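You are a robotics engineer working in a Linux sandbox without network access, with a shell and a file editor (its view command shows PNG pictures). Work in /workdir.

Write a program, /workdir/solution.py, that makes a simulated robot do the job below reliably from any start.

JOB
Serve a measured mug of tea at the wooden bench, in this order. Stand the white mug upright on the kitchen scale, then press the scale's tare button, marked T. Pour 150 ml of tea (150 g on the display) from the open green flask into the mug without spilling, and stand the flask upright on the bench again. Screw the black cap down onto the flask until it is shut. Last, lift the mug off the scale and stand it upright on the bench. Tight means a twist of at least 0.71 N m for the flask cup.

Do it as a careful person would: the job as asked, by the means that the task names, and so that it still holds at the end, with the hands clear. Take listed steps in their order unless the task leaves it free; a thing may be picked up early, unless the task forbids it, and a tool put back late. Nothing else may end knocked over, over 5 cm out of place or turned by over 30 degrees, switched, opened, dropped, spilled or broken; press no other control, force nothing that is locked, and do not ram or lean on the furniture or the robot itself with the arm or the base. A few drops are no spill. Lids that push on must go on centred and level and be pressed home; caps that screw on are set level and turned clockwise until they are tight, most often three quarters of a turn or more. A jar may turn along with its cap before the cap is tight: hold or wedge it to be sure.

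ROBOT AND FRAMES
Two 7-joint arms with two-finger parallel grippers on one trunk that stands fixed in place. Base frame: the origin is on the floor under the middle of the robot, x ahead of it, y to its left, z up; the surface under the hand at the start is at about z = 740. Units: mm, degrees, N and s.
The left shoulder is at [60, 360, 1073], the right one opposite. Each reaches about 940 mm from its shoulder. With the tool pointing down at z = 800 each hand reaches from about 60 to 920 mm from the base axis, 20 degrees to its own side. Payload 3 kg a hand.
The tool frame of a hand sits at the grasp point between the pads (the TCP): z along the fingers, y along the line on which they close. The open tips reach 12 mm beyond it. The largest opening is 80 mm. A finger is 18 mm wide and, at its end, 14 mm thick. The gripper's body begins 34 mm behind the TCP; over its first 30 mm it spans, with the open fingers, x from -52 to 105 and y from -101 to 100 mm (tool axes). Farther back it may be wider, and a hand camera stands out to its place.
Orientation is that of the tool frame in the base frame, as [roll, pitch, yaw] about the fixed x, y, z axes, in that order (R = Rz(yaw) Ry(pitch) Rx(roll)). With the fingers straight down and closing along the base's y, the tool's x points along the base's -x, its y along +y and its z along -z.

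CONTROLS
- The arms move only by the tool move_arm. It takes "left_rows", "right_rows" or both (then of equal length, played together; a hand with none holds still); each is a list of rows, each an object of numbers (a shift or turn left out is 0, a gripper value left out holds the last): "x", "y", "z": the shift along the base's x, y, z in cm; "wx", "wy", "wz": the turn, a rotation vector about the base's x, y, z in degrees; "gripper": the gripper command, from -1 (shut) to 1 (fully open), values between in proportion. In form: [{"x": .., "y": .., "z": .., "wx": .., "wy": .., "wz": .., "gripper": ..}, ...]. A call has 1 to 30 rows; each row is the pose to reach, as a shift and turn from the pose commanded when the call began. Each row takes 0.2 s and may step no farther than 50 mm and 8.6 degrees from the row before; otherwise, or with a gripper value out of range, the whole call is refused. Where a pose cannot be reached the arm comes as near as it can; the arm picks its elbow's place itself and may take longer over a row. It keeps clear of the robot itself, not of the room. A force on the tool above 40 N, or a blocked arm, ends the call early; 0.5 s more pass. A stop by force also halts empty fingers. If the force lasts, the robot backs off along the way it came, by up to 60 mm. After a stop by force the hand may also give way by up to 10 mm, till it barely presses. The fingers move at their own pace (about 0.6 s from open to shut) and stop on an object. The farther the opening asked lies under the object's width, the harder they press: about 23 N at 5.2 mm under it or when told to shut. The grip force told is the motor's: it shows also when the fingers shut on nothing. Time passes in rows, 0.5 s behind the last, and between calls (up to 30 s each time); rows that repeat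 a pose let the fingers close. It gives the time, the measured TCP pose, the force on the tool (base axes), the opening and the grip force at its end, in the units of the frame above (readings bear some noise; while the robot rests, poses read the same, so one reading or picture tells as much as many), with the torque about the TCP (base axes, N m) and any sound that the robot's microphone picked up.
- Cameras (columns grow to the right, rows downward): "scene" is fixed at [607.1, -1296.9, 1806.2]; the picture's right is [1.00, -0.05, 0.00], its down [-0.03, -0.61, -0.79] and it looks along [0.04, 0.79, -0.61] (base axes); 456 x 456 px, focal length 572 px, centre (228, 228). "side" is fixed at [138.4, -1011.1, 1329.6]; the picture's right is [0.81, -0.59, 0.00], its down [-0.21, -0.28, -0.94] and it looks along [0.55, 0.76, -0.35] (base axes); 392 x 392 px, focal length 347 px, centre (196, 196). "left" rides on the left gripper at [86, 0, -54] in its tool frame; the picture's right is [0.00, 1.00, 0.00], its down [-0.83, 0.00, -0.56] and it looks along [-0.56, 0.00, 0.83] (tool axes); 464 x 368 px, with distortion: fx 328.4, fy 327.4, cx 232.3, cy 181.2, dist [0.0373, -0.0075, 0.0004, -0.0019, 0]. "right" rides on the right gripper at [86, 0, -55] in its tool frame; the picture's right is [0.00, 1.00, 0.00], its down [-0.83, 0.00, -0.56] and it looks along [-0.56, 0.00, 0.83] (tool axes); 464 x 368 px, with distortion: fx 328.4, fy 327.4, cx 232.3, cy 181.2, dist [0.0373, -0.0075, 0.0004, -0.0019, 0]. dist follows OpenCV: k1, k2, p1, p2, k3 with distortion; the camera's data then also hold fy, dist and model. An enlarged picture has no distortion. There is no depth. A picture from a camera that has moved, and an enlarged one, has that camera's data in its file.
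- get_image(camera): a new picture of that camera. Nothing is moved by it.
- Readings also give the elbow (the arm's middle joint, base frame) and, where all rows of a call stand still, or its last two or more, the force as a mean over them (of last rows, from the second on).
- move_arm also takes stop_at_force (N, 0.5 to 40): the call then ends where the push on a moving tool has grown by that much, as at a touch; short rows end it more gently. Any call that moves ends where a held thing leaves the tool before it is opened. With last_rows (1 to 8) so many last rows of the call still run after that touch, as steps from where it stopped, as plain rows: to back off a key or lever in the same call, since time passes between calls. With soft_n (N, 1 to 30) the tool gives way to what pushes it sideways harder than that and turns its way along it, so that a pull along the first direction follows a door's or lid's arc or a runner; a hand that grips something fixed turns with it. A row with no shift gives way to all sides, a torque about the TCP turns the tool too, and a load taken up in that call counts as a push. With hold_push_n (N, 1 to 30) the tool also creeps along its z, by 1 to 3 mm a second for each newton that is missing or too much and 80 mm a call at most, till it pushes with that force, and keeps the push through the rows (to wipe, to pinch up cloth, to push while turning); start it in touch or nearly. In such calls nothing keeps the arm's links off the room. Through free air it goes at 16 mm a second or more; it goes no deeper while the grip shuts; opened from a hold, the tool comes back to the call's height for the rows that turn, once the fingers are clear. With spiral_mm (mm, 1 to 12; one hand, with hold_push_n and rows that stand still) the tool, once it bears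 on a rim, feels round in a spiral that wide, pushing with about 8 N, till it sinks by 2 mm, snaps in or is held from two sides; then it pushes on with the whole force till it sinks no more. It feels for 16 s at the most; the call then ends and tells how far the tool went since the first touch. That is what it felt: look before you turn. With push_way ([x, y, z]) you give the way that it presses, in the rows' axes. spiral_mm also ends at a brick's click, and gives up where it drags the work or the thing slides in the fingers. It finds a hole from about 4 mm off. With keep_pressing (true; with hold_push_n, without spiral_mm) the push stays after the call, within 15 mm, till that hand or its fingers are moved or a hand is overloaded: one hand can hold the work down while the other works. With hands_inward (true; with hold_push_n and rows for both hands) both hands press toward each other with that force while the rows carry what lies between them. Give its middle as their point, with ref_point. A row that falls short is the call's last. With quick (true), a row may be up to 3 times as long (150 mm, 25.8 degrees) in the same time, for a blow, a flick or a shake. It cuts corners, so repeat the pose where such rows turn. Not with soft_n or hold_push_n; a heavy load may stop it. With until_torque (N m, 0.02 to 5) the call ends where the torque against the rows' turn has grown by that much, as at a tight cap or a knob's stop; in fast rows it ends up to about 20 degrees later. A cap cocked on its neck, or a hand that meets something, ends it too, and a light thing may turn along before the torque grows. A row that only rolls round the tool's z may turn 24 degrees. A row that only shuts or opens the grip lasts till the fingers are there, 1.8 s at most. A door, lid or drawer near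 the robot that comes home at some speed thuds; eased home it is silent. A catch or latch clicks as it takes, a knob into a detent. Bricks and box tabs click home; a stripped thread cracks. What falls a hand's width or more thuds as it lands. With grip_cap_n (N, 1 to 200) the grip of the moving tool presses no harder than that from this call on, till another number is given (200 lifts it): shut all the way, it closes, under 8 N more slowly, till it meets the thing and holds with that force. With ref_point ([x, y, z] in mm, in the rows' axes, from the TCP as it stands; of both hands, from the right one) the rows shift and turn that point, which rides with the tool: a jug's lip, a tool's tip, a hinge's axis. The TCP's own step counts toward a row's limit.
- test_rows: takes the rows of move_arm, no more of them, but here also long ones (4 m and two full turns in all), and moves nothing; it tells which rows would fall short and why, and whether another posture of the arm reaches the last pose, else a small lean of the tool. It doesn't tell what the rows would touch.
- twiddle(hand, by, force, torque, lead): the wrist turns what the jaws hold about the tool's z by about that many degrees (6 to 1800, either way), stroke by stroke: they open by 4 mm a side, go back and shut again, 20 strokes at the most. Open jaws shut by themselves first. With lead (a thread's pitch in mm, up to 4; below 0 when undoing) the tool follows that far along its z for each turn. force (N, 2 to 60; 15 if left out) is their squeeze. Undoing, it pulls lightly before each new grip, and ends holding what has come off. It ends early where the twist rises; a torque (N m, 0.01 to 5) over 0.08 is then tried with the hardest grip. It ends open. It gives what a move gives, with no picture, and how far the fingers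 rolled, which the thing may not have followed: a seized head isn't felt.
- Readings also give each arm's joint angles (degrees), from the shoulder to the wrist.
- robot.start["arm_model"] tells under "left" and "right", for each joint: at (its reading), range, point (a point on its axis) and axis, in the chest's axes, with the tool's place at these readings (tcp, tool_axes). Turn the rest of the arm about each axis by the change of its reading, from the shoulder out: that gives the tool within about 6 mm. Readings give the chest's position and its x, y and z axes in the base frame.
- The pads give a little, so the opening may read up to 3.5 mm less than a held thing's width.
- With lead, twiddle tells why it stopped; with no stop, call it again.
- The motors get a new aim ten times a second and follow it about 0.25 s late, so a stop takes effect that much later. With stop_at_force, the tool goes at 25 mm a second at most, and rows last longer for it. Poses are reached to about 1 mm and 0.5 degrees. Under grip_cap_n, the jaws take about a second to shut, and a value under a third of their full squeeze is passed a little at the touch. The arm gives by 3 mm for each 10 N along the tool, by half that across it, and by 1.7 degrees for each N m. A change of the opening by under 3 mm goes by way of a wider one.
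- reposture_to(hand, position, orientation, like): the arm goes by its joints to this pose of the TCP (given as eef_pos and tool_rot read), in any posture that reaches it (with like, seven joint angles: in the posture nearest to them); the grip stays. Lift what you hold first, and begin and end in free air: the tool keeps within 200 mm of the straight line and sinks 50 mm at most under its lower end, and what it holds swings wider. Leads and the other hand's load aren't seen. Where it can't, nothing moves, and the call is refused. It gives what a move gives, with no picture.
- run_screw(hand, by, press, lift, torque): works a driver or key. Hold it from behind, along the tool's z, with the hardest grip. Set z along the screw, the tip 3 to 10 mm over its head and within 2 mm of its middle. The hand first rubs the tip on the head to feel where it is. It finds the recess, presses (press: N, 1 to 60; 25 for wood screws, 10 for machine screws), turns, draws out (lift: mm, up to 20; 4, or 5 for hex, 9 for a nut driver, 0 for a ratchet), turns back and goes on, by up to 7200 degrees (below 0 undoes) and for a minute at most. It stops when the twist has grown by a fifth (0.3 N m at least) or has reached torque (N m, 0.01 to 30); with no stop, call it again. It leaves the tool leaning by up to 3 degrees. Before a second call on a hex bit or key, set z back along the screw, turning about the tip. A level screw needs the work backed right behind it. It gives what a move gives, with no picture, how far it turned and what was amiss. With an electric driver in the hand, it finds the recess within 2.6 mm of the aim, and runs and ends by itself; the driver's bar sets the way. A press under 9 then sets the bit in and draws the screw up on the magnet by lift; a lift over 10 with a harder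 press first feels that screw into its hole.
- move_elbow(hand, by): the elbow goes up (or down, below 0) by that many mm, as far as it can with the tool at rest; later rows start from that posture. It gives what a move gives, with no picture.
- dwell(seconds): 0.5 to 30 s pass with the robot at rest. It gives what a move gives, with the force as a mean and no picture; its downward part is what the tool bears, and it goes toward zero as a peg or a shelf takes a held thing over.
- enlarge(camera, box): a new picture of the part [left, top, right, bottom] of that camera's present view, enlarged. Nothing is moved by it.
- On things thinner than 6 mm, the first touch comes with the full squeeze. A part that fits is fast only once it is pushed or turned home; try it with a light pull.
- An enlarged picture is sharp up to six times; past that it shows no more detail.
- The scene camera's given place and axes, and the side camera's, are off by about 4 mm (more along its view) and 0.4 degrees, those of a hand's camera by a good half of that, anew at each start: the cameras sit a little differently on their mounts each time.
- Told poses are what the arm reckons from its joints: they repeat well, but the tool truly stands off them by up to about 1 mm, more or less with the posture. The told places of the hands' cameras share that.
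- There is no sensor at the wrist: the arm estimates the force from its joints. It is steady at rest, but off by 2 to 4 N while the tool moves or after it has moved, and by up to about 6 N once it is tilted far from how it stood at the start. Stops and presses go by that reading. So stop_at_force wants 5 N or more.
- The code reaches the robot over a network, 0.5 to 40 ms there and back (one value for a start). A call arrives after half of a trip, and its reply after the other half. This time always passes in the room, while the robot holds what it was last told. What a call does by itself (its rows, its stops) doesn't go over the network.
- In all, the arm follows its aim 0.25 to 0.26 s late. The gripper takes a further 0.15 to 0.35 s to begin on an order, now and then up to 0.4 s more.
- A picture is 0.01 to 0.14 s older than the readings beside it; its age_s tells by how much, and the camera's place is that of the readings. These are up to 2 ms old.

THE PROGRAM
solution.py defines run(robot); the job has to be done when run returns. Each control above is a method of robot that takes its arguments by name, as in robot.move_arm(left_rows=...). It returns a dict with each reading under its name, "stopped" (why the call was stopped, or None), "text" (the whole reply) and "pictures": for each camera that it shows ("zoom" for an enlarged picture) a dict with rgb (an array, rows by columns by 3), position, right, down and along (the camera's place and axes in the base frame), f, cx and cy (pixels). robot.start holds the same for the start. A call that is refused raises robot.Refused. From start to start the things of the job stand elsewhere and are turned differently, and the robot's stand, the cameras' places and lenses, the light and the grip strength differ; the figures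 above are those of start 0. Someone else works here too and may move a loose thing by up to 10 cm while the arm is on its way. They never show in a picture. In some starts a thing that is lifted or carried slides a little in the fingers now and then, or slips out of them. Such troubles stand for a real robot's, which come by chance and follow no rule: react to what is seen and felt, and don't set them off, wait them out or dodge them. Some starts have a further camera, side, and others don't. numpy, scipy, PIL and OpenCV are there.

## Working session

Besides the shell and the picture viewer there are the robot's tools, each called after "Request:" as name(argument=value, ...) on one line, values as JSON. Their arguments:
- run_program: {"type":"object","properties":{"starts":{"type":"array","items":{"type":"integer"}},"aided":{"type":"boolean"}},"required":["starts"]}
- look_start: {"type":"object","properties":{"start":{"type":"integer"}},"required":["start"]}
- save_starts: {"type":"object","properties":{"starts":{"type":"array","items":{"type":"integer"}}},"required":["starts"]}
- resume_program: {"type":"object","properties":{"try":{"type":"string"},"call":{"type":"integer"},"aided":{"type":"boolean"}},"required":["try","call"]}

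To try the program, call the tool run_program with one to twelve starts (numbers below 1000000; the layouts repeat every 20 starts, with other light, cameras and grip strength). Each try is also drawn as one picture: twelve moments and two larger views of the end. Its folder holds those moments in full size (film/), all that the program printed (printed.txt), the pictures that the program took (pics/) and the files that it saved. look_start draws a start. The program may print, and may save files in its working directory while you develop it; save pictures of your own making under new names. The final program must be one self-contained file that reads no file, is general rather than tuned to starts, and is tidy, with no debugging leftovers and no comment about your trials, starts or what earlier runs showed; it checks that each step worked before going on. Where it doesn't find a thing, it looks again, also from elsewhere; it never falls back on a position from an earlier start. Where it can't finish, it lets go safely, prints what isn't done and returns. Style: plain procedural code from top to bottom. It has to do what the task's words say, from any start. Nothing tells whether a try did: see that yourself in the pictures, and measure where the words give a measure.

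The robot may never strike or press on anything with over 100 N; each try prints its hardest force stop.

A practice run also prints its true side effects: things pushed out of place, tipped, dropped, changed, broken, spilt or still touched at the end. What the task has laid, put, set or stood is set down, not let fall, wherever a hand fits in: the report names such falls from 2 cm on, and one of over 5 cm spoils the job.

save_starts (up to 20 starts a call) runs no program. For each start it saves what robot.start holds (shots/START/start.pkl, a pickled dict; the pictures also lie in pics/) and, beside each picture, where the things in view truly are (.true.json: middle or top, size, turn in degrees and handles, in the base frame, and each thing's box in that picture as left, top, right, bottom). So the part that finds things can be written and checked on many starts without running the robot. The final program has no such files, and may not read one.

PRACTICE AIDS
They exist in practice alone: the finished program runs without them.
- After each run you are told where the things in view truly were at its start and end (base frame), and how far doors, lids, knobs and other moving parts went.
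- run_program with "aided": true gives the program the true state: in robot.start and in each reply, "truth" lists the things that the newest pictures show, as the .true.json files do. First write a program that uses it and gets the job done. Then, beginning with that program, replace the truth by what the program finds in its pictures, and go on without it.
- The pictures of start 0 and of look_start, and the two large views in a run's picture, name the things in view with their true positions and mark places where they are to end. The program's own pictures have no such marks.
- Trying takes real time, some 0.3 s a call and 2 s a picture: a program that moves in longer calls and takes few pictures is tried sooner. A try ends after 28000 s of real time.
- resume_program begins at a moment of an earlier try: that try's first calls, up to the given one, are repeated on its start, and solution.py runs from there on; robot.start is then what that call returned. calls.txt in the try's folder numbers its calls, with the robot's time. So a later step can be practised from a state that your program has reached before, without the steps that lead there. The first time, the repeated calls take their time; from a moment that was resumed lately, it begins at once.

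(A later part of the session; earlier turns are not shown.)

```bash
cd /workdir && ls && wc -l src/*.py && cat build.sh && cat src/a_head.py src/b_arm.py
```

```text
__pycache__
build.sh
c1.py
c2.py
cat2.py
data.py
digits.txt
disp.py
ed.py
flow.py
flow2.py
ins.sh
k1.py
k2.py
kin.py
lay.py
lg.sh
lib0.py
lib1.py
m1.py
m2.py
mont.py
o.txt
o1.txt
o2.txt
ocr0.py
p1.py
p2.py
pics
pr.sh
prof.py
pt.py
runs
seg.sh
shots
sim.py
sim1.txt
sim2.py
solution.py
src
src_bak1
st1.py
st2.py
start0
summ.py
t1.py
t10.py
t11.py
t12.py
t13.py
t14.py
t15.py
t16.py
t17.py
t18.py
t19.py
t2.py
t20.py
t21.py
t3.py
t4.py
t5.py
t6.py
t7.py
t8.py
t9.py
tests
v.py
vis0.py
worst.py
  172 src/a_head.py
  194 src/b_arm.py
   42 src/c_fake.py
  308 src/c_see.py
  167 src/d_plan.py
  333 src/e_job.py
   78 src/z_dbg.py
 1294 total
cd /workdir
S="src/a_head.py src/b_arm.py src/c_see.py src/d_plan.py src/e_job.py"
case $1 in
 test) cat $S tests/$2.py src/z_dbg.py > solution.py;;
 dbg) cat $S src/z_dbg.py > solution.py;;
 *) cat $S > solution.py;;
esac
python -m py_compile solution.py && wc -l solution.py
"""Serve a measured mug of tea: mug on the scale, tare, pour, cap the flask, mug on the bench.

The right hand carries the mug by its rim, presses the tare button, reads the display and steadies
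the flask. The left hand pours and screws the cap on. Lengths are in mm, angles in degrees.
"""
import re

import cv2
import numpy as np
from scipy.spatial.transform import Rotation

UP = np.array([0.0, 0.0, 1.0])
BENCH = 740.0
PAN = BENCH + 18
PORTION, ENOUGH = 150, 145
TIGHT = 0.9
# The gripper command for fingers astride the mug's wall, and the squeeze for carrying the light cap.
ASTRIDE, GENTLE = -0.1, 10

# Round things as cones, with (radius, height) at the foot and at the top.
SHAPE = {'mug': ((38, 2), (40, 95)), 'flask': ((38, 2), (38, 190)), 'neck': ((27, 197), (27.3, 253)),
         'cap': ((37.3, 1), (34, 61))}
BORE = {'mug': 35.7, 'neck': 23}
HANDLE = np.array([[46, 0, 79], [56, 0, 81], [66, 0, 75], [72, 0, 62], [70, 0, 48], [62, 0, 35], [50, 0, 25]])
# Heights on the flask: its mouth, and the cap's lower edge when it is shut.
MOUTH, SHUT = 253, 199
# Places on the scale, from the middle of its pan, with the display toward -x.
PLATE = np.array([-18.0, 0, 0])
PLATE_HALF = np.array([110.0, 85])
BUTTON = np.array([-104.0, -55, 3])
DISPLAY = np.array([-104.0, 0.5, 0.5])
DISPLAY_HALF = np.array([12.2, 30.5])
# Heights of the grips above the foot of each thing.
RIM_GRIP, POUR_GRIP, HOLD_GRIP, CAP_GRIP = 68, 135, 85, 39

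HANDS = ('left', 'right')
OTHER = {'left': 'right', 'right': 'left'}
SIDE = {'left': 1, 'right': -1}
DOWN_POSTURE = np.array([5.0, -5, 5, 110, 0, 80, 10])
LEVEL_POSTURE = np.array([60.0, 10, -35, 130, -110, 65, -35])
# The gripper's body, camera and wrist as balls (x, y, z, radius) in the tool frame.
GRIPPER = np.array([[0, y, -64, 31] for y in (-72, -36, 0, 36, 72)]
                   + [[86, 0, -54, 28], [50, 0, -70, 22], [-32, 0, -58, 24]]
                   + [[0, y, -120, 46] for y in (-40, 0, 40)] + [[0, 0, -185, 54], [0, 0, -245, 50]], float)
# The forearm as balls (part of the way from wrist to elbow, inward offset, radius).
FOREARM = np.array([[0, 0, 56], [0, 75, 56], [0.18, 80, 48], [0.36, 55, 52], [0.55, 0, 62], [0.8, 0, 70], [1, 0, 80]])
# Edges of the white strip on an open finger, in the tool frame.
FINGER_EDGES = np.array([[[11.2, 48, 6.1], [11.2, 48, -5.4]], [[9.2, 47, -7.4], [-3.8, 47, -7.4]]])
# Held things as balls in the tool frame.
LOAD = {None: np.zeros((0, 4)), 'mug': [[0, -45, 30, 45], [0, 45, 30, 45]], 'cap': [[0, 0, 8, 42]],
        'flask': [[x, 0, 5, 41] for x in (-102, -55, -10, 30)] + [[95, 0, 5, 30]]}

# The least likeness at which a thing counts as found from above; from near by, somewhat less will do.
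SURE = {'flask': 0.28, 'neck': 0.4, 'scale': 0.6, 'mug': 0.6, 'cap': 0.46}
# The display's signs, as nine rows of six shades of ink.
SIGNS = {'0': '168861 594494 770077 860068 860068 860068 770077 495494 158851',
         '1': '148710 678810 417810 007810 007810 007810 007810 227822 888888',
         '2': '168861 694496 440078 000286 002882 038720 287100 794333 888888',
         '3': '168861 684596 330087 002484 008961 001387 430068 784487 278872',
         '4': '001870 006980 028680 064580 371580 741581 898998 222682 000481',
         '5': '588884 682221 670100 787861 785596 110078 320078 783496 278861',
         '6': '048861 395495 671011 864651 886596 870078 780068 495386 158862',
         '7': '899988 333387 000482 001860 005820 018600 039400 059200 068100',
         '8': '168861 683395 770186 484483 278871 771187 860078 782286 268862',
         '9': '168851 684495 870077 870078 695598 167568 120077 684594 178850',
         'g': '278657 682288 860068 860058 871078 497678 034258 462176 168762'}

state = {}
world = {}
held = {}
mounts = {}


class Trouble(Exception):
    """A step did not come out as it should."""


# ---------------------------------------------------------------- geometry

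def toward(angle):
    a = np.radians(angle)
    return np.stack([np.cos(a), np.sin(a), np.zeros_like(a)], -1)


def bearing(v):
    return np.degrees(np.arctan2(v[..., 1], v[..., 0]))


def wrap(angle):
    return (angle + 180) % 360 - 180


def apart(a, b):
    return np.linalg.norm((a - b)[..., :2], axis=-1)


def off_line(points, a, b):
    """Level distance from the points to the stretch between a and b."""
    way = (b - a) * [1, 1, 0]
    part = np.clip(((points - a) * way).sum(-1) / (way * way).sum(-1), 0, 1)
    return apart(points, a + part[..., None] * way)


def grid(*axes):
    return np.stack(np.meshgrid(*axes, indexing='ij'), -1).reshape(-1, len(axes)).astype(float)


def tool(heading, lean=0, roll=0):
    """Fingers leaning from straight down toward the heading; at roll 0 the camera is behind them."""
    angles = np.stack(np.broadcast_arrays(heading, 180 - np.asarray(lean), roll), -1)
    return Rotation.from_euler('ZYZ', angles, degrees=True)


def level(heading, tip=0):
    """Fingers level with the camera on top, tipped to the right."""
    return tool(heading, 90, 180 + np.asarray(tip))


def back(pose, by):
    return pose[0] - by * pose[1].apply(UP), pose[1]


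def above(pose, by):
    return pose[0] + np.multiply.outer(by, UP), pose[1]


def between(a, b, part):
    turn = (b[1] * a[1].inv()).as_rotvec()
    return a[0] + part * (b[0] - a[0]), Rotation.from_rotvec(part * turn) * a[1]


def view(target, heading, elevation, distance):
    """The tool pose from which a hand's camera looks straight at the target."""
    turn = tool(heading, 56 - np.asarray(elevation))
    ray = turn.apply([-0.56, 0, 0.83]) * np.asarray(distance)[..., None]
    return target - ray - turn.apply([86, 0, -54]), turn


def turned(points, angle):
    return points @ Rotation.from_euler('z', angle, degrees=True).as_matrix().T


def on_scale(place):
    return world['scale'] + turned(place, world['scale turn'])


def off_scale(spots):
    """Level distance from places to the scale's plate."""
    local = turned(spots - on_scale(PLATE), -world['scale turn'])
    return np.linalg.norm(np.maximum(abs(local[:, :2]) - PLATE_HALF, 0), axis=1)


def spot_room(spots, skip):
    """Distance from places on the bench to its edges and to the other things."""
    low, high = world['bench']
    room = np.minimum(np.minimum(spots[:, :2] - low, high - spots[:, :2]).min(1), off_scale(spots))
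    for x, y, radius, _ in posts(skip):
        room = np.minimum(room, apart(spots, np.array([x, y, 0])) - radius)
    return room


def posts(skip):
    """The things in the way, as upright cylinders (x, y, radius, top)."""
    parts = [('flask', world['flask'], 38, 195), ('flask', world['flask'], 28, MOUTH),
             ('cap', world['cap'], 37, 66), ('mug', world['mug'], 40, 95),
             ('handle', world['mug'] + 60 * toward(world['handle']), 17, 85)]
    return [(p[0], p[1], radius, p[2] + height) for name, p, radius, height in parts if name not in skip]


def load_of(hand):
    return held['name'] if held.get('hand') == hand else None


# ---------------------------------------------------------------- planning

def chain(hand, joints):
    """Tool poses, joint points and joint axes for many sets of joint angles."""
    model = state['arm_model'][hand]
    turn = np.tile(np.array(state['chest axes']).T, (len(joints), 1, 1))
    shift = np.array(state['chest position'])
    points, axes = [], []
    for angle, at, point, axis in zip(joints.T, model['at'], model['point'], model['axis']):
        points.append(turn @ point + shift)
        axes.append(turn @ axis)
        turn = turn @ Rotation.from_rotvec(np.outer(angle - at, axis), degrees=True).as_matrix()
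        shift = points[-1] - turn @ point
    return turn @ model['tcp'] + shift, turn @ np.transpose(model['tool_axes']), np.stack(points, 1), np.stack(axes, 1)


def solve(hand, pose, joints, rounds):
    """Joint angles for many poses, by small steps from the given ones, and how far each falls short."""
    low, high = np.transpose(state['arm_model'][hand]['range'])
    for _ in range(rounds):
        tcp, turn, points, axes = chain(hand, joints)
        twist = (pose[1] * Rotation.from_matrix(turn).inv()).as_rotvec()
        error = np.hstack([(pose[0] - tcp) / 300, twist])
        jacobian = np.concatenate([np.cross(axes, tcp[:, None] - points) / 300, axes], 2).transpose(0, 2, 1)
        ease = -0.05 * ((2 * joints - low - high) / (high - low))[..., None] ** 7
        square = jacobian @ jacobian.transpose(0, 2, 1) + 1e-3 * np.eye(6)
        step = (ease + jacobian.transpose(0, 2, 1) @ np.linalg.solve(square, error[..., None] - jacobian @ ease))[..., 0]
        step *= 0.35 / np.maximum(abs(step).max(1, keepdims=True), 0.35)
        joints = np.clip(joints + np.degrees(step), low, high)
    return joints, 300 * np.linalg.norm(error, axis=1)


def balls(hand, joints, gap=80, load=None):
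    """Centres and radii of balls that fill the fingers, their load, the gripper and the forearm."""
    tcp, turn, points, axes = chain(hand, joints)
    fingers = [[0, s * (gap / 2 + r - 4), z, r] for s in (1, -1) for z, r in ((2, 11), (-20, 15))]
    local = np.vstack([fingers, LOAD[load], GRIPPER])
    wrist, elbow, inward = points[:, 4:5], points[:, 3:4], -SIDE[hand] * axes[:, 5:6]
    forearm = wrist + FOREARM[:, :1] * (elbow - wrist) + FOREARM[:, 1:2] * inward
    centres = np.concatenate([tcp[:, None] + local[:, :3] @ turn.transpose(0, 2, 1), forearm], 1)
    return centres, np.r_[local[:, 3], FOREARM[:, 2]]


def strain(hand, route, joints, skip=(), gap=80, load=None, parts=1, alone=False):
    """How awkward each of many routes is, by its room and its joints' play, and the joints at its end."""
    count = max(len(np.atleast_2d(p)) for p, _ in route)
    joints = np.broadcast_to(joints, (count, 7))
    low, high = np.transpose(state['arm_model'][hand]['range'])
    low[3] = 32
    others, other_radii = balls(OTHER[hand], joints_of(OTHER[hand])[None])
    poses = [between(a, b, (k + 1) / parts) for a, b in zip(route, route[1:]) for k in range(parts)]
    costs = []
    for pose in route[:1] + poses:
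        before = joints
        joints, short = solve(hand, pose, joints, 6 if costs else 16)
        centres, radii = balls(hand, joints, gap, load)
        room = world['bench'][1][0] - centres[..., 0]
        loose = slice(4 + len(LOAD[load]), None)
        room[:, loose] = np.minimum(room[:, loose], centres[:, loose, 2] - PAN + 20)
        for x, y, radius, top in posts(skip):
            beside = np.maximum(apart(centres, np.array([x, y, 0])) - radius, 0)
            room = np.minimum(room, np.hypot(beside, np.maximum(centres[..., 2] - top, 0)))
        if not alone:
            gaps = np.linalg.norm(centres[:, :, None] - others[0], axis=3) - other_radii
            room = np.minimum(room, gaps.min(2) - 15)
        room = (room - radii).min(1)
        play = np.minimum(joints - low, high - joints).min(1)
        costs.append((np.maximum(40 - room, 0) / 10) ** 2 + 10 * np.maximum(8 - room, 0)
                     + (np.maximum(22 - play, 0) / 5) ** 2 + 20 * np.maximum(short - 2, 0)
                     + (abs(joints - before).max(1) / 60) ** 2)
    return np.max(costs, 0) + 0.2 * np.mean(costs, 0), joints


def cheapest(cost, what):
    if not len(cost) or cost.min() > 100:
        raise Trouble('no room or reach to ' + what)
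    return cost.argmin()


def shoulder(hand):
    return chain(hand, joints_of(hand)[None])[2][0, 0]


# ---------------------------------------------------------------- moving

def call(control, **arguments):
    """Use a control and keep its readings. A link that leant on something counts as a stop."""
    reply = control(**arguments)
    leaning = [line for line in reply['text'].splitlines() if 'leant on' in line]
    state.update(reply, stopped=reply['stopped'] or '; '.join(leaning))
    if held and ('left the tool' in state['stopped'] or state[held['hand'] + '_grip_width'] < 2):
        name = held['name']
        held.clear()
        raise Trouble('the %s has slipped out of the fingers' % name)
    return state


def joints_of(hand):
    return np.array(state[hand + '_joint angles'], float)


def pose_of(hand):
    return np.array(state[hand + '_eef_pos'], float), Rotation.from_euler('xyz', state[hand + '_tool_rot'], degrees=True)


def glide(robot, hand, pose, step=35, turn=7, gripper=None, start=None, **options):
    """Go straight to the pose, at so many mm and degrees a row. Returns why it stopped, if it did."""
    while True:
        here, start = start or pose_of(hand), None
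        shift, twist = pose[0] - here[0], (pose[1] * here[1].inv()).as_rotvec(degrees=True)
        count = int(max(np.linalg.norm(shift) / step, np.linalg.norm(twist) / turn)) + 1
        rows = [dict(zip(('x', 'y', 'z', 'wx', 'wy', 'wz'), (np.r_[shift / 10, twist] * (k + 1) / count).tolist()))
                for k in range(min(count, 30))]
        if gripper is not None:
            rows[0]['gripper'] = gripper
        stopped = call(robot.move_arm, **{hand + '_rows': rows}, **options)['stopped']
        if stopped or count <= 30 or np.linalg.norm(pose_of(hand)[0] - here[0]) < 1:
            return stopped


def move(robot, hand, pose, within=6, **options):
    """A glide that has to arrive."""
    for _ in range(3):
        glide_on(robot, hand, pose, **options)
        miss = np.linalg.norm(pose_of(hand)[0] - pose[0])
        if miss < within:
            return
    if miss > 6:
        raise Trouble('the %s hand fell short by %.0f mm' % (hand, miss))


def travel(robot, hand, pose, **options):
    """Move to the pose, over whatever stands in the way."""
    here, load = pose_of(hand), load_of(hand)
    skip = ('mug', 'handle') if load == 'mug' else (load,)
    height, rise, sink = grid(np.arange(min(here[0][2], pose[0][2]), 1260, 40), (0, 1), (0, 1)).T
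    route = [here, above(here, rise * (height - here[0][2])), above(pose, sink * (height - pose[0][2])), pose]
    cost, _ = strain(hand, route, joints_of(hand), skip, state[hand + '_grip_width'], load, parts=6)
    length = sum(np.linalg.norm(b[0] - a[0], axis=-1) for a, b in zip(route, route[1:]))
    best = (cost + length / 300).argmin()
    for (places, turn), end in ((route[1], here), (route[2], pose)):
        if abs(places[best, 2] - end[0][2]) > 5:
            glide_on(robot, hand, (places[best], turn), **options)
    move(robot, hand, pose, **options)


def glide_on(robot, hand, pose, **options):
    """A glide to a point on the way, which need not be met exactly."""
    stopped = glide(robot, hand, pose, **options)
    if stopped:
        raise Trouble('the %s hand was stopped: %s' % (hand, stopped))


def grip(robot, hand, command, squeeze=200):
    call(robot.move_arm, **{hand + '_rows': [{'gripper': command}] * 3}, grip_cap_n=squeeze)
    return state[hand + '_grip_width']


def lookout(hand, shift=(0, 0)):
    ahead = np.clip(world['bench'][1][0] - 330, 560, 680) if 'bench' in world else 680
    return view(np.array([ahead + shift[0], 230 * SIDE[hand] - 30 + shift[1], BENCH]), 0, 72, 590)


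def ready(hand):
    return np.array([640.0, 230 * SIDE[hand], 1150]), level(30 * SIDE[hand])


def is_level(hand):
    return pose_of(hand)[1].apply(UP)[2] > -0.3


def swing(robot, hand, pose, posture):
    """Change between the posture for pointing down and the one for level fingers."""
    like, _ = solve(hand, pose, posture[None], 30)
    reply = call(robot.reposture_to, hand=hand, position=pose[0].tolist(), like=like[0].tolist(),
                 orientation=(pose[1] * Rotation.from_rotvec([0, 2e-3, 0])).as_euler('xyz', degrees=True).tolist())
    if reply['stopped']:
        raise Trouble('the %s arm was stopped: %s' % (hand, reply['stopped']))


def park(robot, hand):
    """Bring an empty hand up to where its camera overlooks its half of the bench."""
    if is_level(hand):
        travel(robot, hand, ready(hand))
        swing(robot, hand, lookout(hand), DOWN_POSTURE)
        return
    place, turn = pose_of(hand)
    wound = joints_of(hand)[6]
    if abs(wound) > 100:
        place[2] = max(place[2] + 30, BENCH + 330)
        for angle in (0, 0.7 * SIDE[hand] * wound):
            glide_on(robot, hand, (place, tool(bearing(turn.apply([0, 1, 0])) - 90 - angle)))
    travel(robot, hand, lookout(hand), gripper=1)
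```

```bash
cd /workdir && cat src/c_see.py
```

```text
# ---------------------------------------------------------------- seeing

def project(picture, points):
    offset = points - picture['position']
    depth = np.maximum(offset @ picture['along'], 1.0)
    x, y = offset @ picture['right'] / depth, offset @ picture['down'] / depth
    k1, k2, p1, p2 = picture.get('dist', np.zeros(4))[:4]
    r = np.minimum(x * x + y * y, 2.0)
    gain = 1 + k1 * r + k2 * r * r + 2 * p1 * y + 2 * p2 * x
    return np.stack([picture['cx'] + picture['f'] * (x * gain + p2 * r),
                     picture['cy'] + picture.get('fy', picture['f']) * (y * gain + p1 * r)], -1) - 0.5


def reframe(picture, now, then):
    """The picture as if its camera had been carried along from one pose to another."""
    turn = then[1] * now[1].inv()
    axes = {key: turn.apply(picture[key]) for key in ('right', 'down', 'along')}
    return dict(picture, position=then[0] + turn.apply(picture['position'] - now[0]), **axes)


def sample(image, pixels):
    """The image at these pixels; not a number outside it."""
    at = np.resize(np.clip(pixels, -9, 9999).astype(np.float32), (pixels.size // 1000 + 1, 500, 2))
    values = cv2.remap(image, at, None, cv2.INTER_LINEAR, borderValue=(np.nan,) * 4)
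    return np.resize(values, pixels.shape[:-1] + image.shape[2:])


def blur(image, by):
    return cv2.GaussianBlur(image.astype(np.float32), (0, 0), by)


def ramp(values, zero, one):
    return np.clip((values - zero) / (one - zero), 0, 1)


def see(robot, camera):
    """A new picture, with maps of its edges and colours, and without the hand's own fingers."""
    picture = dict(call(robot.get_image, camera=camera)['pictures'][camera])
    red, green, blue = blur(picture['rgb'], 0.8).transpose(2, 0, 1)
    light = red + green + blue + 30
    warm, green = blur((red - blue) / light, 0.7), blur((green - (red + blue) / 2) / light, 0.7)
    split = cv2.threshold(np.uint8(255 * ramp(warm, -0.1, 0.2)), 0, 1, cv2.THRESH_OTSU)[0] * 0.3 / 255 - 0.1
    wood, leaf = ramp(warm, split - 0.02, split + 0.02), ramp(green, 0.025, 0.06)
    shade = np.log(light / np.median(light[warm > split]))
    grey = (1 - wood) * (1 - leaf)
    picture['tone'] = np.dstack([shade, 4 * warm, 4 * green])
    white, black = grey * ramp(shade, -0.5, 0.1), (1 - wood / 2) * (1 - leaf) * ramp(shade, 0.4, 0)
    picture['colour'] = dict(bench=wood, flask=leaf, neck=leaf, scale=grey, mug=white, handle=white, cap=black)
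    across, down = (cv2.Sobel(picture['tone'], -1, k, 1 - k, scale=1 / 8) for k in (1, 0))
    xx, yy, xy = (blur((a * b).sum(2), 1.2) for a, b in ((across, across), (down, down), (across, down)))
    picture['grain'] = np.dstack([xx - yy, 2 * xy]) / (xx + yy + 4e-4)[..., None]
    if camera in HANDS:
        place, turn = pose_of(camera)
        gap = state[camera + '_grip_width'] / 2
        if camera not in mounts:
            mounts[camera] = find_mount(picture, place, turn)
        picture['position'] = place + turn.apply(mounts[camera])
        for side in (1, -1):
            finger = grid((-12, 13), (side * (gap - 3), side * (gap + 32)), (-34, 13))
            hide(picture, place + turn.apply(finger))
    return picture


def hide(picture, points):
    """Blank the part of the picture that a body with these corners covers."""
    hull = cv2.convexHull(np.clip(project(picture, points), -4000, 4000).astype(np.int32))
    covered = cv2.fillConvexPoly(np.zeros(picture['rgb'].shape[:2], np.uint8), hull, 1) > 0
    picture['grain'][covered] = picture['tone'][covered] = np.nan


def hide_round(pictures, foot, height):
    ring = foot + 42 * toward(np.arange(0, 360, 30))
    for picture in pictures:
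        hide(picture, np.vstack([ring, ring + height * UP]))


def contour(picture, name, feet, turn, count=24):
    """The edges that a thing shows from each foot, as the starts and ends of short strokes."""
    parts = np.linspace(0, 1, count // 3 + 1)
    if name == 'handle':
        lines = [turned(HANDLE, turn)]
    elif name in ('scale', 'panel'):
        middle, half = (PLATE, PLATE_HALF) if name == 'scale' else (DISPLAY, DISPLAY_HALF)
        corners = turned(middle + np.c_[half * [[1, 1], [1, -1], [-1, -1], [-1, 1], [1, 1]], np.zeros(5)], turn)
        lines = [a + np.outer(0.1 + 0.8 * parts, b - a) for a, b in zip(corners, corners[1:])]
        if name == 'panel':
            lines.append(turned(BUTTON + 9 * toward(np.linspace(0, 360, count)), turn))
    else:
        (r0, h0), (r1, h1) = SHAPE[name]
        eye = picture['position'] - feet[:, None]
        widened = r0 + (r1 - r0) * (eye[..., 2] - h0) / (h1 - h0)
        edge = np.degrees(np.arccos(np.clip(widened / np.hypot(eye[..., 0], eye[..., 1] + 1e-6), -1, 1)))
        ring, radii, heights = np.linspace(0, 360, count + 1), r0 + (r1 - r0) * parts, h0 + (h1 - h0) * parts
        lines = [(-ring, r1, h1), (edge * (1 - 2 * parts), r0, h0), (-edge, radii, heights),
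                 (edge, radii[::-1], heights[::-1])] + ([(ring, BORE[name], h1)] if name in BORE else [])
        lines = [toward(bearing(eye) + angle) * np.c_[radius] + np.c_[height] * UP for angle, radius, height in lines]
    lines = [feet[:, None] + line for line in lines]
    return np.hstack([line[:, :-1] for line in lines]), np.hstack([line[:, 1:] for line in lines])


def strokes(picture, starts, ends):
    """Middles, outward normals and lengths of strokes in the picture."""
    a, b = project(picture, starts), project(picture, ends)
    length = np.linalg.norm(b - a, axis=-1) + 1e-6
    return (a + b) / 2, (b - a)[..., ::-1] * [1, -1] / length[..., None], length


def alignment(picture, middle, normal):
    """From 1 where an edge in the picture runs along a stroke to -1 where one crosses it."""
    grain, x, y = sample(picture['grain'], middle), normal[..., 0], normal[..., 1]
    return grain[..., 0] * (x * x - y * y) + grain[..., 1] * 2 * x * y


def likeness(pictures, name, feet, turn):
    """How well the thing's contour from each foot lies along edges with its colour inside, from 0 to 1."""
    totals = 0
    for picture in pictures:
        middle, normal, length = strokes(picture, *contour(picture, name, feet, turn))
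        along = alignment(picture, middle, normal)
        inside = sample(picture['colour'][name], middle - 2.5 * normal * (name != 'handle'))
        if name == 'flask':
            inside -= 0.7 * sample(picture['colour'][name], middle + 3.5 * normal)
        length = np.minimum(length, 30)
        weight = length * np.isfinite(along + inside) / length.sum(1, keepdims=True)
        totals = totals + np.nansum([weight * along, weight * inside, weight], axis=2)
    along, inside, _ = totals / (np.maximum(totals[2], 0.45) + 0.05)
    return (0.15 + 0.85 * along) * inside + (name == 'handle') * 0.3 * np.maximum(1 - totals[2], 0)


def search(pictures, name, feet, turns=(0,)):
    """The best likeness among the feet and turns, with its foot and turn."""
    scores = np.array([likeness(pictures, name, feet, turn) for turn in turns])
    return scores.max(), feet[scores.max(0).argmax()], turns[scores.max(1).argmax()]


def snap(picture, starts, ends, ways, reach):
    """The shift along the given ways that lays the strokes on the edges within so many pixels."""
    middle, normal, length = strokes(picture, starts, ends)
    offsets = np.arange(-reach, reach + 0.1, 0.25)
    line = middle[:, None] + normal[:, None] * offsets[:, None]
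    step = np.linalg.norm(sample(picture['tone'], line + normal[:, None])
                          - sample(picture['tone'], line - normal[:, None]), axis=-1)
    seen = length * np.isfinite(step).all(1)
    step = np.nan_to_num(step) * (1 - 0.4 * (offsets / reach) ** 2)
    found, trust = offsets[step.argmax(1)], seen * ramp(step.max(1), 0.015, 0.1)
    effect = np.stack([((strokes(picture, starts + way, ends + way)[0] - middle) * normal).sum(1) for way in ways], 1)
    weight = trust
    for spread in (reach, reach / 2, 1.5, 1, 1):
        steps = np.linalg.solve(effect.T @ (effect * weight[:, None]) + np.eye(len(ways)), effect.T @ (weight * found))
        weight = trust / (1 + ((found - effect @ steps) / spread) ** 2) ** 2
    return steps @ ways


def find_mount(picture, place, turn):
    """The true place of a hand's camera in the tool frame, from where the open fingers appear."""
    lines = [place + turn.apply(np.linspace(a, b, 16)[::s] * [1, s, 1]) for a, b in FINGER_EDGES for s in (1, -1)]
    starts, ends = np.vstack([line[:-1] for line in lines]), np.vstack([line[1:] for line in lines])
    shifts = grid(*[range(-8, 9)] * 3)[:, None]
    middle, normal, _ = strokes(picture, starts + shifts, ends + shifts)
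    light = blur(picture['rgb'].mean(2), 2)
    step = np.maximum(sample(light, middle + 4 * normal) - sample(light, middle - 4 * normal), 0)
    shift = shifts[(np.nansum(step.reshape(len(shifts), len(lines), -1), 2) + 150).prod(1).argmax(), 0]
    for reach in (4, 2.5):
        shift = shift + snap(picture, starts + shift, ends + shift, np.eye(3), reach)
    return turn.inv().apply(picture['position'] - shift - place)


def look_down(robot, shift):
    for hand in HANDS:
        if np.linalg.norm(pose_of(hand)[0] - lookout(hand, shift)[0]) > 25:
            glide_on(robot, hand, lookout(hand, shift))
    return [see(robot, hand) for hand in HANDS]


def find_bench(pictures):
    xs, ys = np.arange(200, 1200, 5), np.arange(-800, 800, 5)
    wood = np.any([sample(p['colour']['bench'], project(p, grid(xs, ys, [BENCH]))) > 0.5 for p in pictures], 0)
    wood = wood.reshape(len(xs), len(ys))
    xs, ys = xs[wood.sum(1) > 60], ys[wood.sum(0) > 30]
    if len(xs) > 40 and len(ys) > 80:
        world['bench'] = np.array([xs[0], ys[0]]) + 15, np.array([xs[-1], ys[-1]]) - 15


def find_handle(pictures, foot):
    """Note which way the mug's handle points; where it seems hidden, an earlier sighting stands."""
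    hide_round(pictures, foot, 95)
    score, _, turn = search(pictures, 'handle', foot[None], range(0, 360, 5))
    if score > 0.4 or len(pictures) > 1:
        world['handle'] = turn


def find(pictures, name):
    """Search the whole bench for a thing and note its place. Returns whether it is there."""
    low, high = world['bench']
    feet = grid(range(low[0] - 30, high[0], 6), range(low[1], high[1], 6), [PAN if name == 'scale' else BENCH])
    if name in ('mug', 'cap'):
        feet[off_scale(feet) == 0, 2] = PAN
    score, foot, turn = search(pictures, name, feet, range(-21, 22, 7) if name == 'scale' else [0])
    if score < SURE[name]:
        return False
    if name == 'scale':
        world['scale turn'] = turn
    if name == 'mug' and (foot[2] == BENCH or 'handle' not in world):
        find_handle(pictures, foot)
    if name == 'flask' and is_capped():
        world['cap'] = foot + SHUT * UP
    world[name] = foot
    return True


def survey(robot, *names):
    """Find the things from above, or all of them if none is named; for a missing one, look from elsewhere too."""
    missing, pictures = list(names or ('flask', 'scale', 'mug', 'cap')), []
    if 'cap' in missing and is_capped():
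        missing.remove('cap')
    for shift in ((0, 0), (-90, 140), (60, -140), (-90, -140), (60, 140)):
        pictures += look_down(robot, shift)
        if 'bench' not in world:
            find_bench(pictures)
        for name, height in (('flask', 265), ('scale', 0), ('mug', 95), ('cap', 0)):
            if name in missing:
                if 'bench' not in world or not find(pictures, name):
                    break
                missing.remove(name)
            if height:
                hide_round(pictures, world[name], height)
        if not missing:
            return
    raise Trouble('the %s cannot be found' % missing[0])


def measure(picture, name, feet, ways):
    """The exact foot of a thing that is near one of the feet."""
    score, foot, turn = search([picture], name, feet, [world['scale turn']])
    if name == 'scale':
        score, foot, turn = search([picture], name, foot + grid(*[range(-6, 7, 2)] * 2, [0]), turn + np.array([-3.5, 0, 3.5]))
        world['scale turn'] = turn
    for reach in (6, 3, 3):
        starts, ends = contour(picture, 'panel' if name == 'scale' else name, foot[None], turn, 72)
        foot = foot + snap(picture, starts[0], ends[0], ways, reach)
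    if max(score, likeness([picture], name, foot[None], turn)[0]) < 0.6 * SURE[name]:
        raise Trouble('the %s is not to be seen where it should be' % name)
    return foot


def locate(picture, name):
    """Measure a standing thing from near by. Returns how far it is from where it was thought to be."""
    thing = 'flask' if name == 'neck' else name
    before = world[thing]
    world[thing] = measure(picture, name, before + grid(*[range(-104, 105, 2)] * 2, [0]), np.eye(3)[:2])
    return apart(before, world[thing])


def confirm(picture, name):
    """Measure a standing thing; if it has been moved, the step has to begin anew."""
    moved = locate(picture, name)
    if moved > 18:
        raise Trouble('the %s has moved by %.0f mm' % (name, moved))


def check_load(robot):
    """See how far the held thing has slid down in the fingers; more than a little calls for a new grip."""
    hand, name = held['hand'], held['name']
    picture = reframe(see(robot, hand), pose_of(hand), held['home'])
    side = held['home'][1].apply([0, 1, 0])
    offsets = grid(np.arange(-3, 56, 1.5), range(-3, 4), np.arange(-4.5, 5, 1.5))
    feet = held['foot'] + offsets @ [-UP, side, np.cross(side, UP)]
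    parts = [contour(picture, part, feet, 0) for part in (('flask', 'neck') if name == 'flask' else (name,))]
    middle, normal, length = strokes(picture, *(np.hstack(ends) for ends in zip(*parts)))
    inside, outside = (sample(picture['colour'][name], middle + by * normal) for by in (-8, 8))
    along = alignment(picture, middle, normal)
    length = np.minimum(length, 40) * np.isfinite(along)
    scores = np.nansum(length * (along + 1.5 * (inside - outside)), 1) / (length.sum(1) + 800)
    scores -= 0.002 * (offsets[:, 1:] ** 2).sum(1)
    held['slide'] = max(offsets[scores.argmax(), 0], 0) if scores.max() > 0.1 else 40
    if held['slide'] > 13:
        raise Trouble('the %s has slid in the fingers' % name)


def is_capped():
    return 'cap' in world and world['cap'][2] > PAN


def is_on_pan():
    return apart(world['mug'], world['scale']) < 34


def read_display(robot):
    """The grams on the display, or None if it shows anything else."""
    zoom = call(robot.enlarge, camera='right', box=world['display box'])['pictures']['zoom']
    place, turn = pose_of('right')
    flat = on_scale(DISPLAY + grid(np.arange(20, -20, -0.25), np.arange(38, -38, -0.25), [0])).reshape(160, 304, 3)
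    flat = np.nan_to_num(sample(blur(zoom['rgb'], 0.7), project(dict(zoom, position=place + turn.apply(mounts['right'])), flat)))
    x, y = cv2.minMaxLoc(cv2.blur(2 * flat[..., 1] - flat[..., 0] - flat[..., 2], (244, 98))[49:-49, 122:-122])[3]
    window = flat[y + 3:y + 94, x + 6:x + 238].mean(2)
    ink = 1 - window / np.maximum(cv2.blur(cv2.morphologyEx(window, cv2.MORPH_CLOSE, np.ones((25, 25))), (15, 15)), 1)
    ink = ramp(ink, 0, max(np.percentile(ink, 97), 0.1))
    text = ''
    for x, y, width, height, area in sorted(cv2.connectedComponentsWithStats(np.uint8(ink > 0.55))[2][1:].tolist()):
        if area > 80 and height < 20:
            text += '-'
        elif area > 80:
            for part in np.array_split(ink[y:y + height, x:x + width], max(round(width / height / 0.8), 1), axis=1):
                shades = 9 * cv2.resize(part, (6, 9), interpolation=cv2.INTER_AREA).ravel()
                miss, sign = min((np.std(shades - [int(c) for c in rows if c != ' ']), sign) for sign, rows in SIGNS.items())
                text += sign if miss < 1.5 else '?'
    return int(text[:-1]) if re.fullmatch(r'-?\d+g', text) else None
```

```bash
cd /workdir && cat src/d_plan.py
```

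```text
# ---------------------------------------------------------------- grips and places

def rim_pose(foot, heading, side, lean):
    """Fingers astride the mug's wall, on the left (side 1) or right (side -1) of the heading."""
    along = toward(heading) * (5 * np.sin(np.radians(lean)))[..., None]
    return above((foot + 37 * toward(heading + 90 * side) - along, tool(heading, lean)), RIM_GRIP + lean / 2)


def body_pose(foot, heading, height):
    """Level fingers round the flask's body."""
    return foot + height * UP - 5 * toward(heading), level(heading)


def pour_pose(tip, heading, foot_rise, hand_rise):
    """The flask tipped toward the mug, with its lip over the mug once the tea can reach it."""
    turn, height = level(heading, tip), POUR_GRIP + held['slide']
    lip = turn.apply([MOUTH - height, 25, 5])
    place = world['mug'] + toward(heading + 90) * (14 + np.interp(tip, [0, 30, 50, 60], [140, 55, 10, 0])) - lip
    for_foot = 27 + height * np.cos(np.radians(tip)) + 38 * np.sin(np.radians(tip)) + foot_rise
    place[..., 2] = PAN + np.maximum(np.maximum(for_foot, 127 + hand_rise), 122 - lip[..., 2])
    return place, turn


def button_pose(heading, lean):
    """The lowest edge of the shut fingers on the tare button."""
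    turn = tool(heading, lean)
    edge = np.stack(np.broadcast_arrays(np.minimum(lean, 7), 0, 12), -1)
    return on_scale(BUTTON) - turn.apply(edge), turn


def plan_mug(spots, spot_costs):
    """How to take the mug and where to set it down: heading, side, lean, spot and heading there."""
    index, first, side, lean, second = grid(range(len(spots)), range(-80, 81, 20), (1, -1),
                                            (0, 10, 20, 28, 36), range(-45, 46, 15)).T
    goals = spots[index.astype(int)]
    cost = spot_costs[index.astype(int)] + (lean / 15) ** 2 + (first / 60) ** 2 + (second / 45) ** 2
    first += bearing(world['mug'] - shoulder('right'))
    second += bearing(goals - shoulder('right'))
    cost += 4 * np.maximum(60 - abs(wrap(world['handle'] - first - 90 * side)), 0)
    to_button = wrap(world['handle'] + second - first - bearing(on_scale(BUTTON) - goals))
    cost += (goals[:, 2] > BENCH) * 8 * np.maximum(1 - abs(to_button) / 70, 0)
    take, put = rim_pose(world['mug'], first, side, lean), rim_pose(goals, second, side, lean)
    taking, joints = strain('right', [back(take, 70), take], DOWN_POSTURE, ('mug',), 36)
    putting, _ = strain('right', [above(take, 45), above(put, 30)], joints, ('mug', 'handle'), 36, 'mug', parts=3)
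    best = cheapest(cost + 0.5 * taking + putting, 'carry the mug')
    return first[best], side[best], lean[best], goals[best], second[best]


def plan_press():
    heading, lean = grid(range(-30, 91, 15), range(10, 51, 8)).T
    press = button_pose(heading, lean)
    cost, _ = strain('right', [above(press, 60), press], DOWN_POSTURE, gap=0)
    best = cheapest(cost + (lean / 25) ** 2, 'press the tare button')
    return heading[best], lean[best]


def plan_watch(attempt):
    """A view of the display from the front right, out of the left arm's way and of the window's glare."""
    heading, elevation, distance = grid((30, 45, 60, 75), (44, 52, 60), (320, 380, 440)).T
    pose = view(on_scale(DISPLAY), heading, elevation, distance)
    cost, _ = strain('right', [pose], DOWN_POSTURE)
    wanted = (45, 30, 60)[attempt % 3]
    best = cheapest(cost + ((heading - wanted) / 10) ** 2 + ((elevation - 52) / 6) ** 2 + ((distance - 380) / 50) ** 2,
                    'watch the display')
    return pose[0][best], pose[1][best]


def body_costs(hand, feet, slant, height):
    """Cost and heading of gripping the flask at each foot, slanting inward from the line to the shoulder."""
    heading = bearing(feet - shoulder(hand)) + SIDE[hand] * slant
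    pose = body_pose(feet, heading, height)
    start, _ = solve(hand, ready(hand), LEVEL_POSTURE[None], 30)
    route = [above(back(pose, 95), 130), back(pose, 95), pose]
    cost, _ = strain(hand, route, start, ('flask',), alone=True)
    return cost + ((slant - 40) / 20) ** 2, heading


def plan_body_grip(hand, height):
    cost, heading = body_costs(hand, world['flask'], np.arange(-20, 111, 5.0), height)
    return heading[cheapest(cost, 'grip the flask')]


def plan_pour():
    """The hand's heading while it pours, and how far the flask's foot and the hand must rise to clear the cap."""
    styles = grid(range(-6, 25, 6), (0, 25, 50), (0, 12, 25, 40))
    route = [pour_pose(tip, *styles.T) for tip in (0, 30, 60, 90)]
    cost, _ = strain('left', route, joints_of('left'), ('flask', 'mug', 'handle'), 74, 'flask', parts=3, alone=True)
    return styles[cheapest(cost + (((styles - [16, 0, 0]) / [8, 30, 10]) ** 2).sum(1), 'pour')]


def plan_stand():
    """A place for the flask where the right hand can steady it and the left can put the cap on."""
    spots = grid(range(440, 781, 20), range(-100, 341, 20), [BENCH])
    room = spot_room(spots, ('flask',))
    spots, room = spots[room > 55], room[room > 55]
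    slants = np.arange(20, 81, 15.0)
    feet, slant = np.repeat(spots, len(slants), 0), np.tile(slants, len(spots))
    leaving, heading = body_costs('left', feet, slant, POUR_GRIP)
    holding, _ = body_costs('right', feet, slant, HOLD_GRIP)
    capping, _ = strain('left', [(spots + 330 * UP, tool(bearing(spots - shoulder('left'))))], DOWN_POSTURE,
                        ('flask',), alone=True)
    from_cap = off_line(world['cap'], spots, spots - [300, 0, 0])
    from_mug_arm = off_line(spots, shoulder('right'), world['mug'])
    cost = (holding.reshape(len(spots), -1).min(1) + capping + (np.maximum(90 - room, 0) / 15) ** 2
            + (np.maximum(230 - from_cap, 0) / 20) ** 2 + (np.maximum(260 - from_mug_arm, 0) / 30) ** 2
            + apart(spots, pose_of('left')[0]) / 200)
    best = cheapest(np.repeat(cost, len(slants)) + leaving, 'stand the flask')
    return feet[best], heading[best]


def plan_cap():
    slant = np.arange(-90, 91, 15.0)
    heading = bearing(world['cap'] - shoulder('left')) + slant
    pose = world['cap'] + CAP_GRIP * UP + 0 * toward(heading), tool(heading)
    cost, _ = strain('left', [above(pose, 100), pose], DOWN_POSTURE, ('cap',))
    return heading[cheapest(cost + (slant / 50) ** 2, 'take the cap')]


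def cap_pose(foot, heading, lean, lying):
    """Fingers across the cap, with its middle where a pick at a lean of 28 degrees puts it in the hand."""
    turn = tool(heading, lean)
    return foot + 35 * UP - turn.apply([-18, 0, 16] if lying else [9, 0, 24]), turn


def quarter_turn(first, spot, second, lying):
    """The hand's way from the raised cap to its new spot, leaning over by a right angle."""
    raised = world['cap'] + 30 * UP, spot + 30 * UP
    return [cap_pose(raised[0] + min(2 * part, 1) * (raised[1] - raised[0]), first + min(1.5 * part, 1) * (second - first),
                     lean, lying) for part, lean in ((0, 28), (1 / 3, 0), (2 / 3, -20), (1, -62))]


def plan_quarter_turn():
    """The heading for picking up the fallen cap, a free spot for it, and the heading there."""
    opening, ahead = world['cap opening'], bearing(world['cap'] - shoulder('left'))
    lying = not opening[2]
    headings = bearing(opening) + np.arange(-360, 361, 180) if lying else ahead + np.arange(-180, 1, 30)
    spots = grid(range(440, 741, 60), range(40, 521, 60), [BENCH])
    spot_costs = (np.maximum(150 - spot_room(spots, ('cap',)), 0) / 20) ** 2 + apart(spots, world['cap']) / 80
    index, first, second = grid(spot_costs.argsort()[:12], headings[abs(headings - ahead + 55) < 165], (-190, -160, -130)).T
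    goals, pick = spots[index.astype(int)], cap_pose(world['cap'], first, 28, lying)
    second += bearing(goals - shoulder('left'))
    place = pose_of('left')[0]
    route = [(place + 0 * pick[0], tool(part * first)) for part in (0, 0.5, 1)] + [back(pick, 110), pick]
    picking, joints = strain('left', route, joints_of('left'), ('cap',), parts=3)
    put = cap_pose(goals, second, -62, lying)
    route = quarter_turn(first, goals, second, lying) + [put, back(put, 80)]
    putting, _ = strain('left', route, joints, ('cap',), load='cap', parts=3)
    wrong_way = toward(first) @ opening < -0.5
    best = cheapest(0.5 * picking + 0.5 * putting + spot_costs[index.astype(int)] + 40 * wrong_way, 'turn the cap over')
    return first[best], goals[best], second[best]


def bench_spots():
    """Some free places for the mug, near the scale and toward the right arm, with their costs."""
    spots = grid(range(400, 861, 40), range(-600, 1, 40), [BENCH])
    cost = ((np.maximum(130 - spot_room(spots, ('mug', 'handle')), 0) / 6) ** 2 + apart(spots, world['mug']) / 100
            + (np.maximum(abs(apart(spots, shoulder('right')) - 630) - 80, 0) / 30) ** 2)
    order = cost.argsort()[:3]
    return spots[order], cost[order]


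def pan_spots():
    """The middle of the pan and places a little nearer, for a scale at the end of the arm's reach."""
    nearer = np.array([0.0, 12, 24])
    return world['scale'] - np.outer(nearer, toward(bearing(world['scale'] - shoulder('right')))), (nearer / 9) ** 2
```

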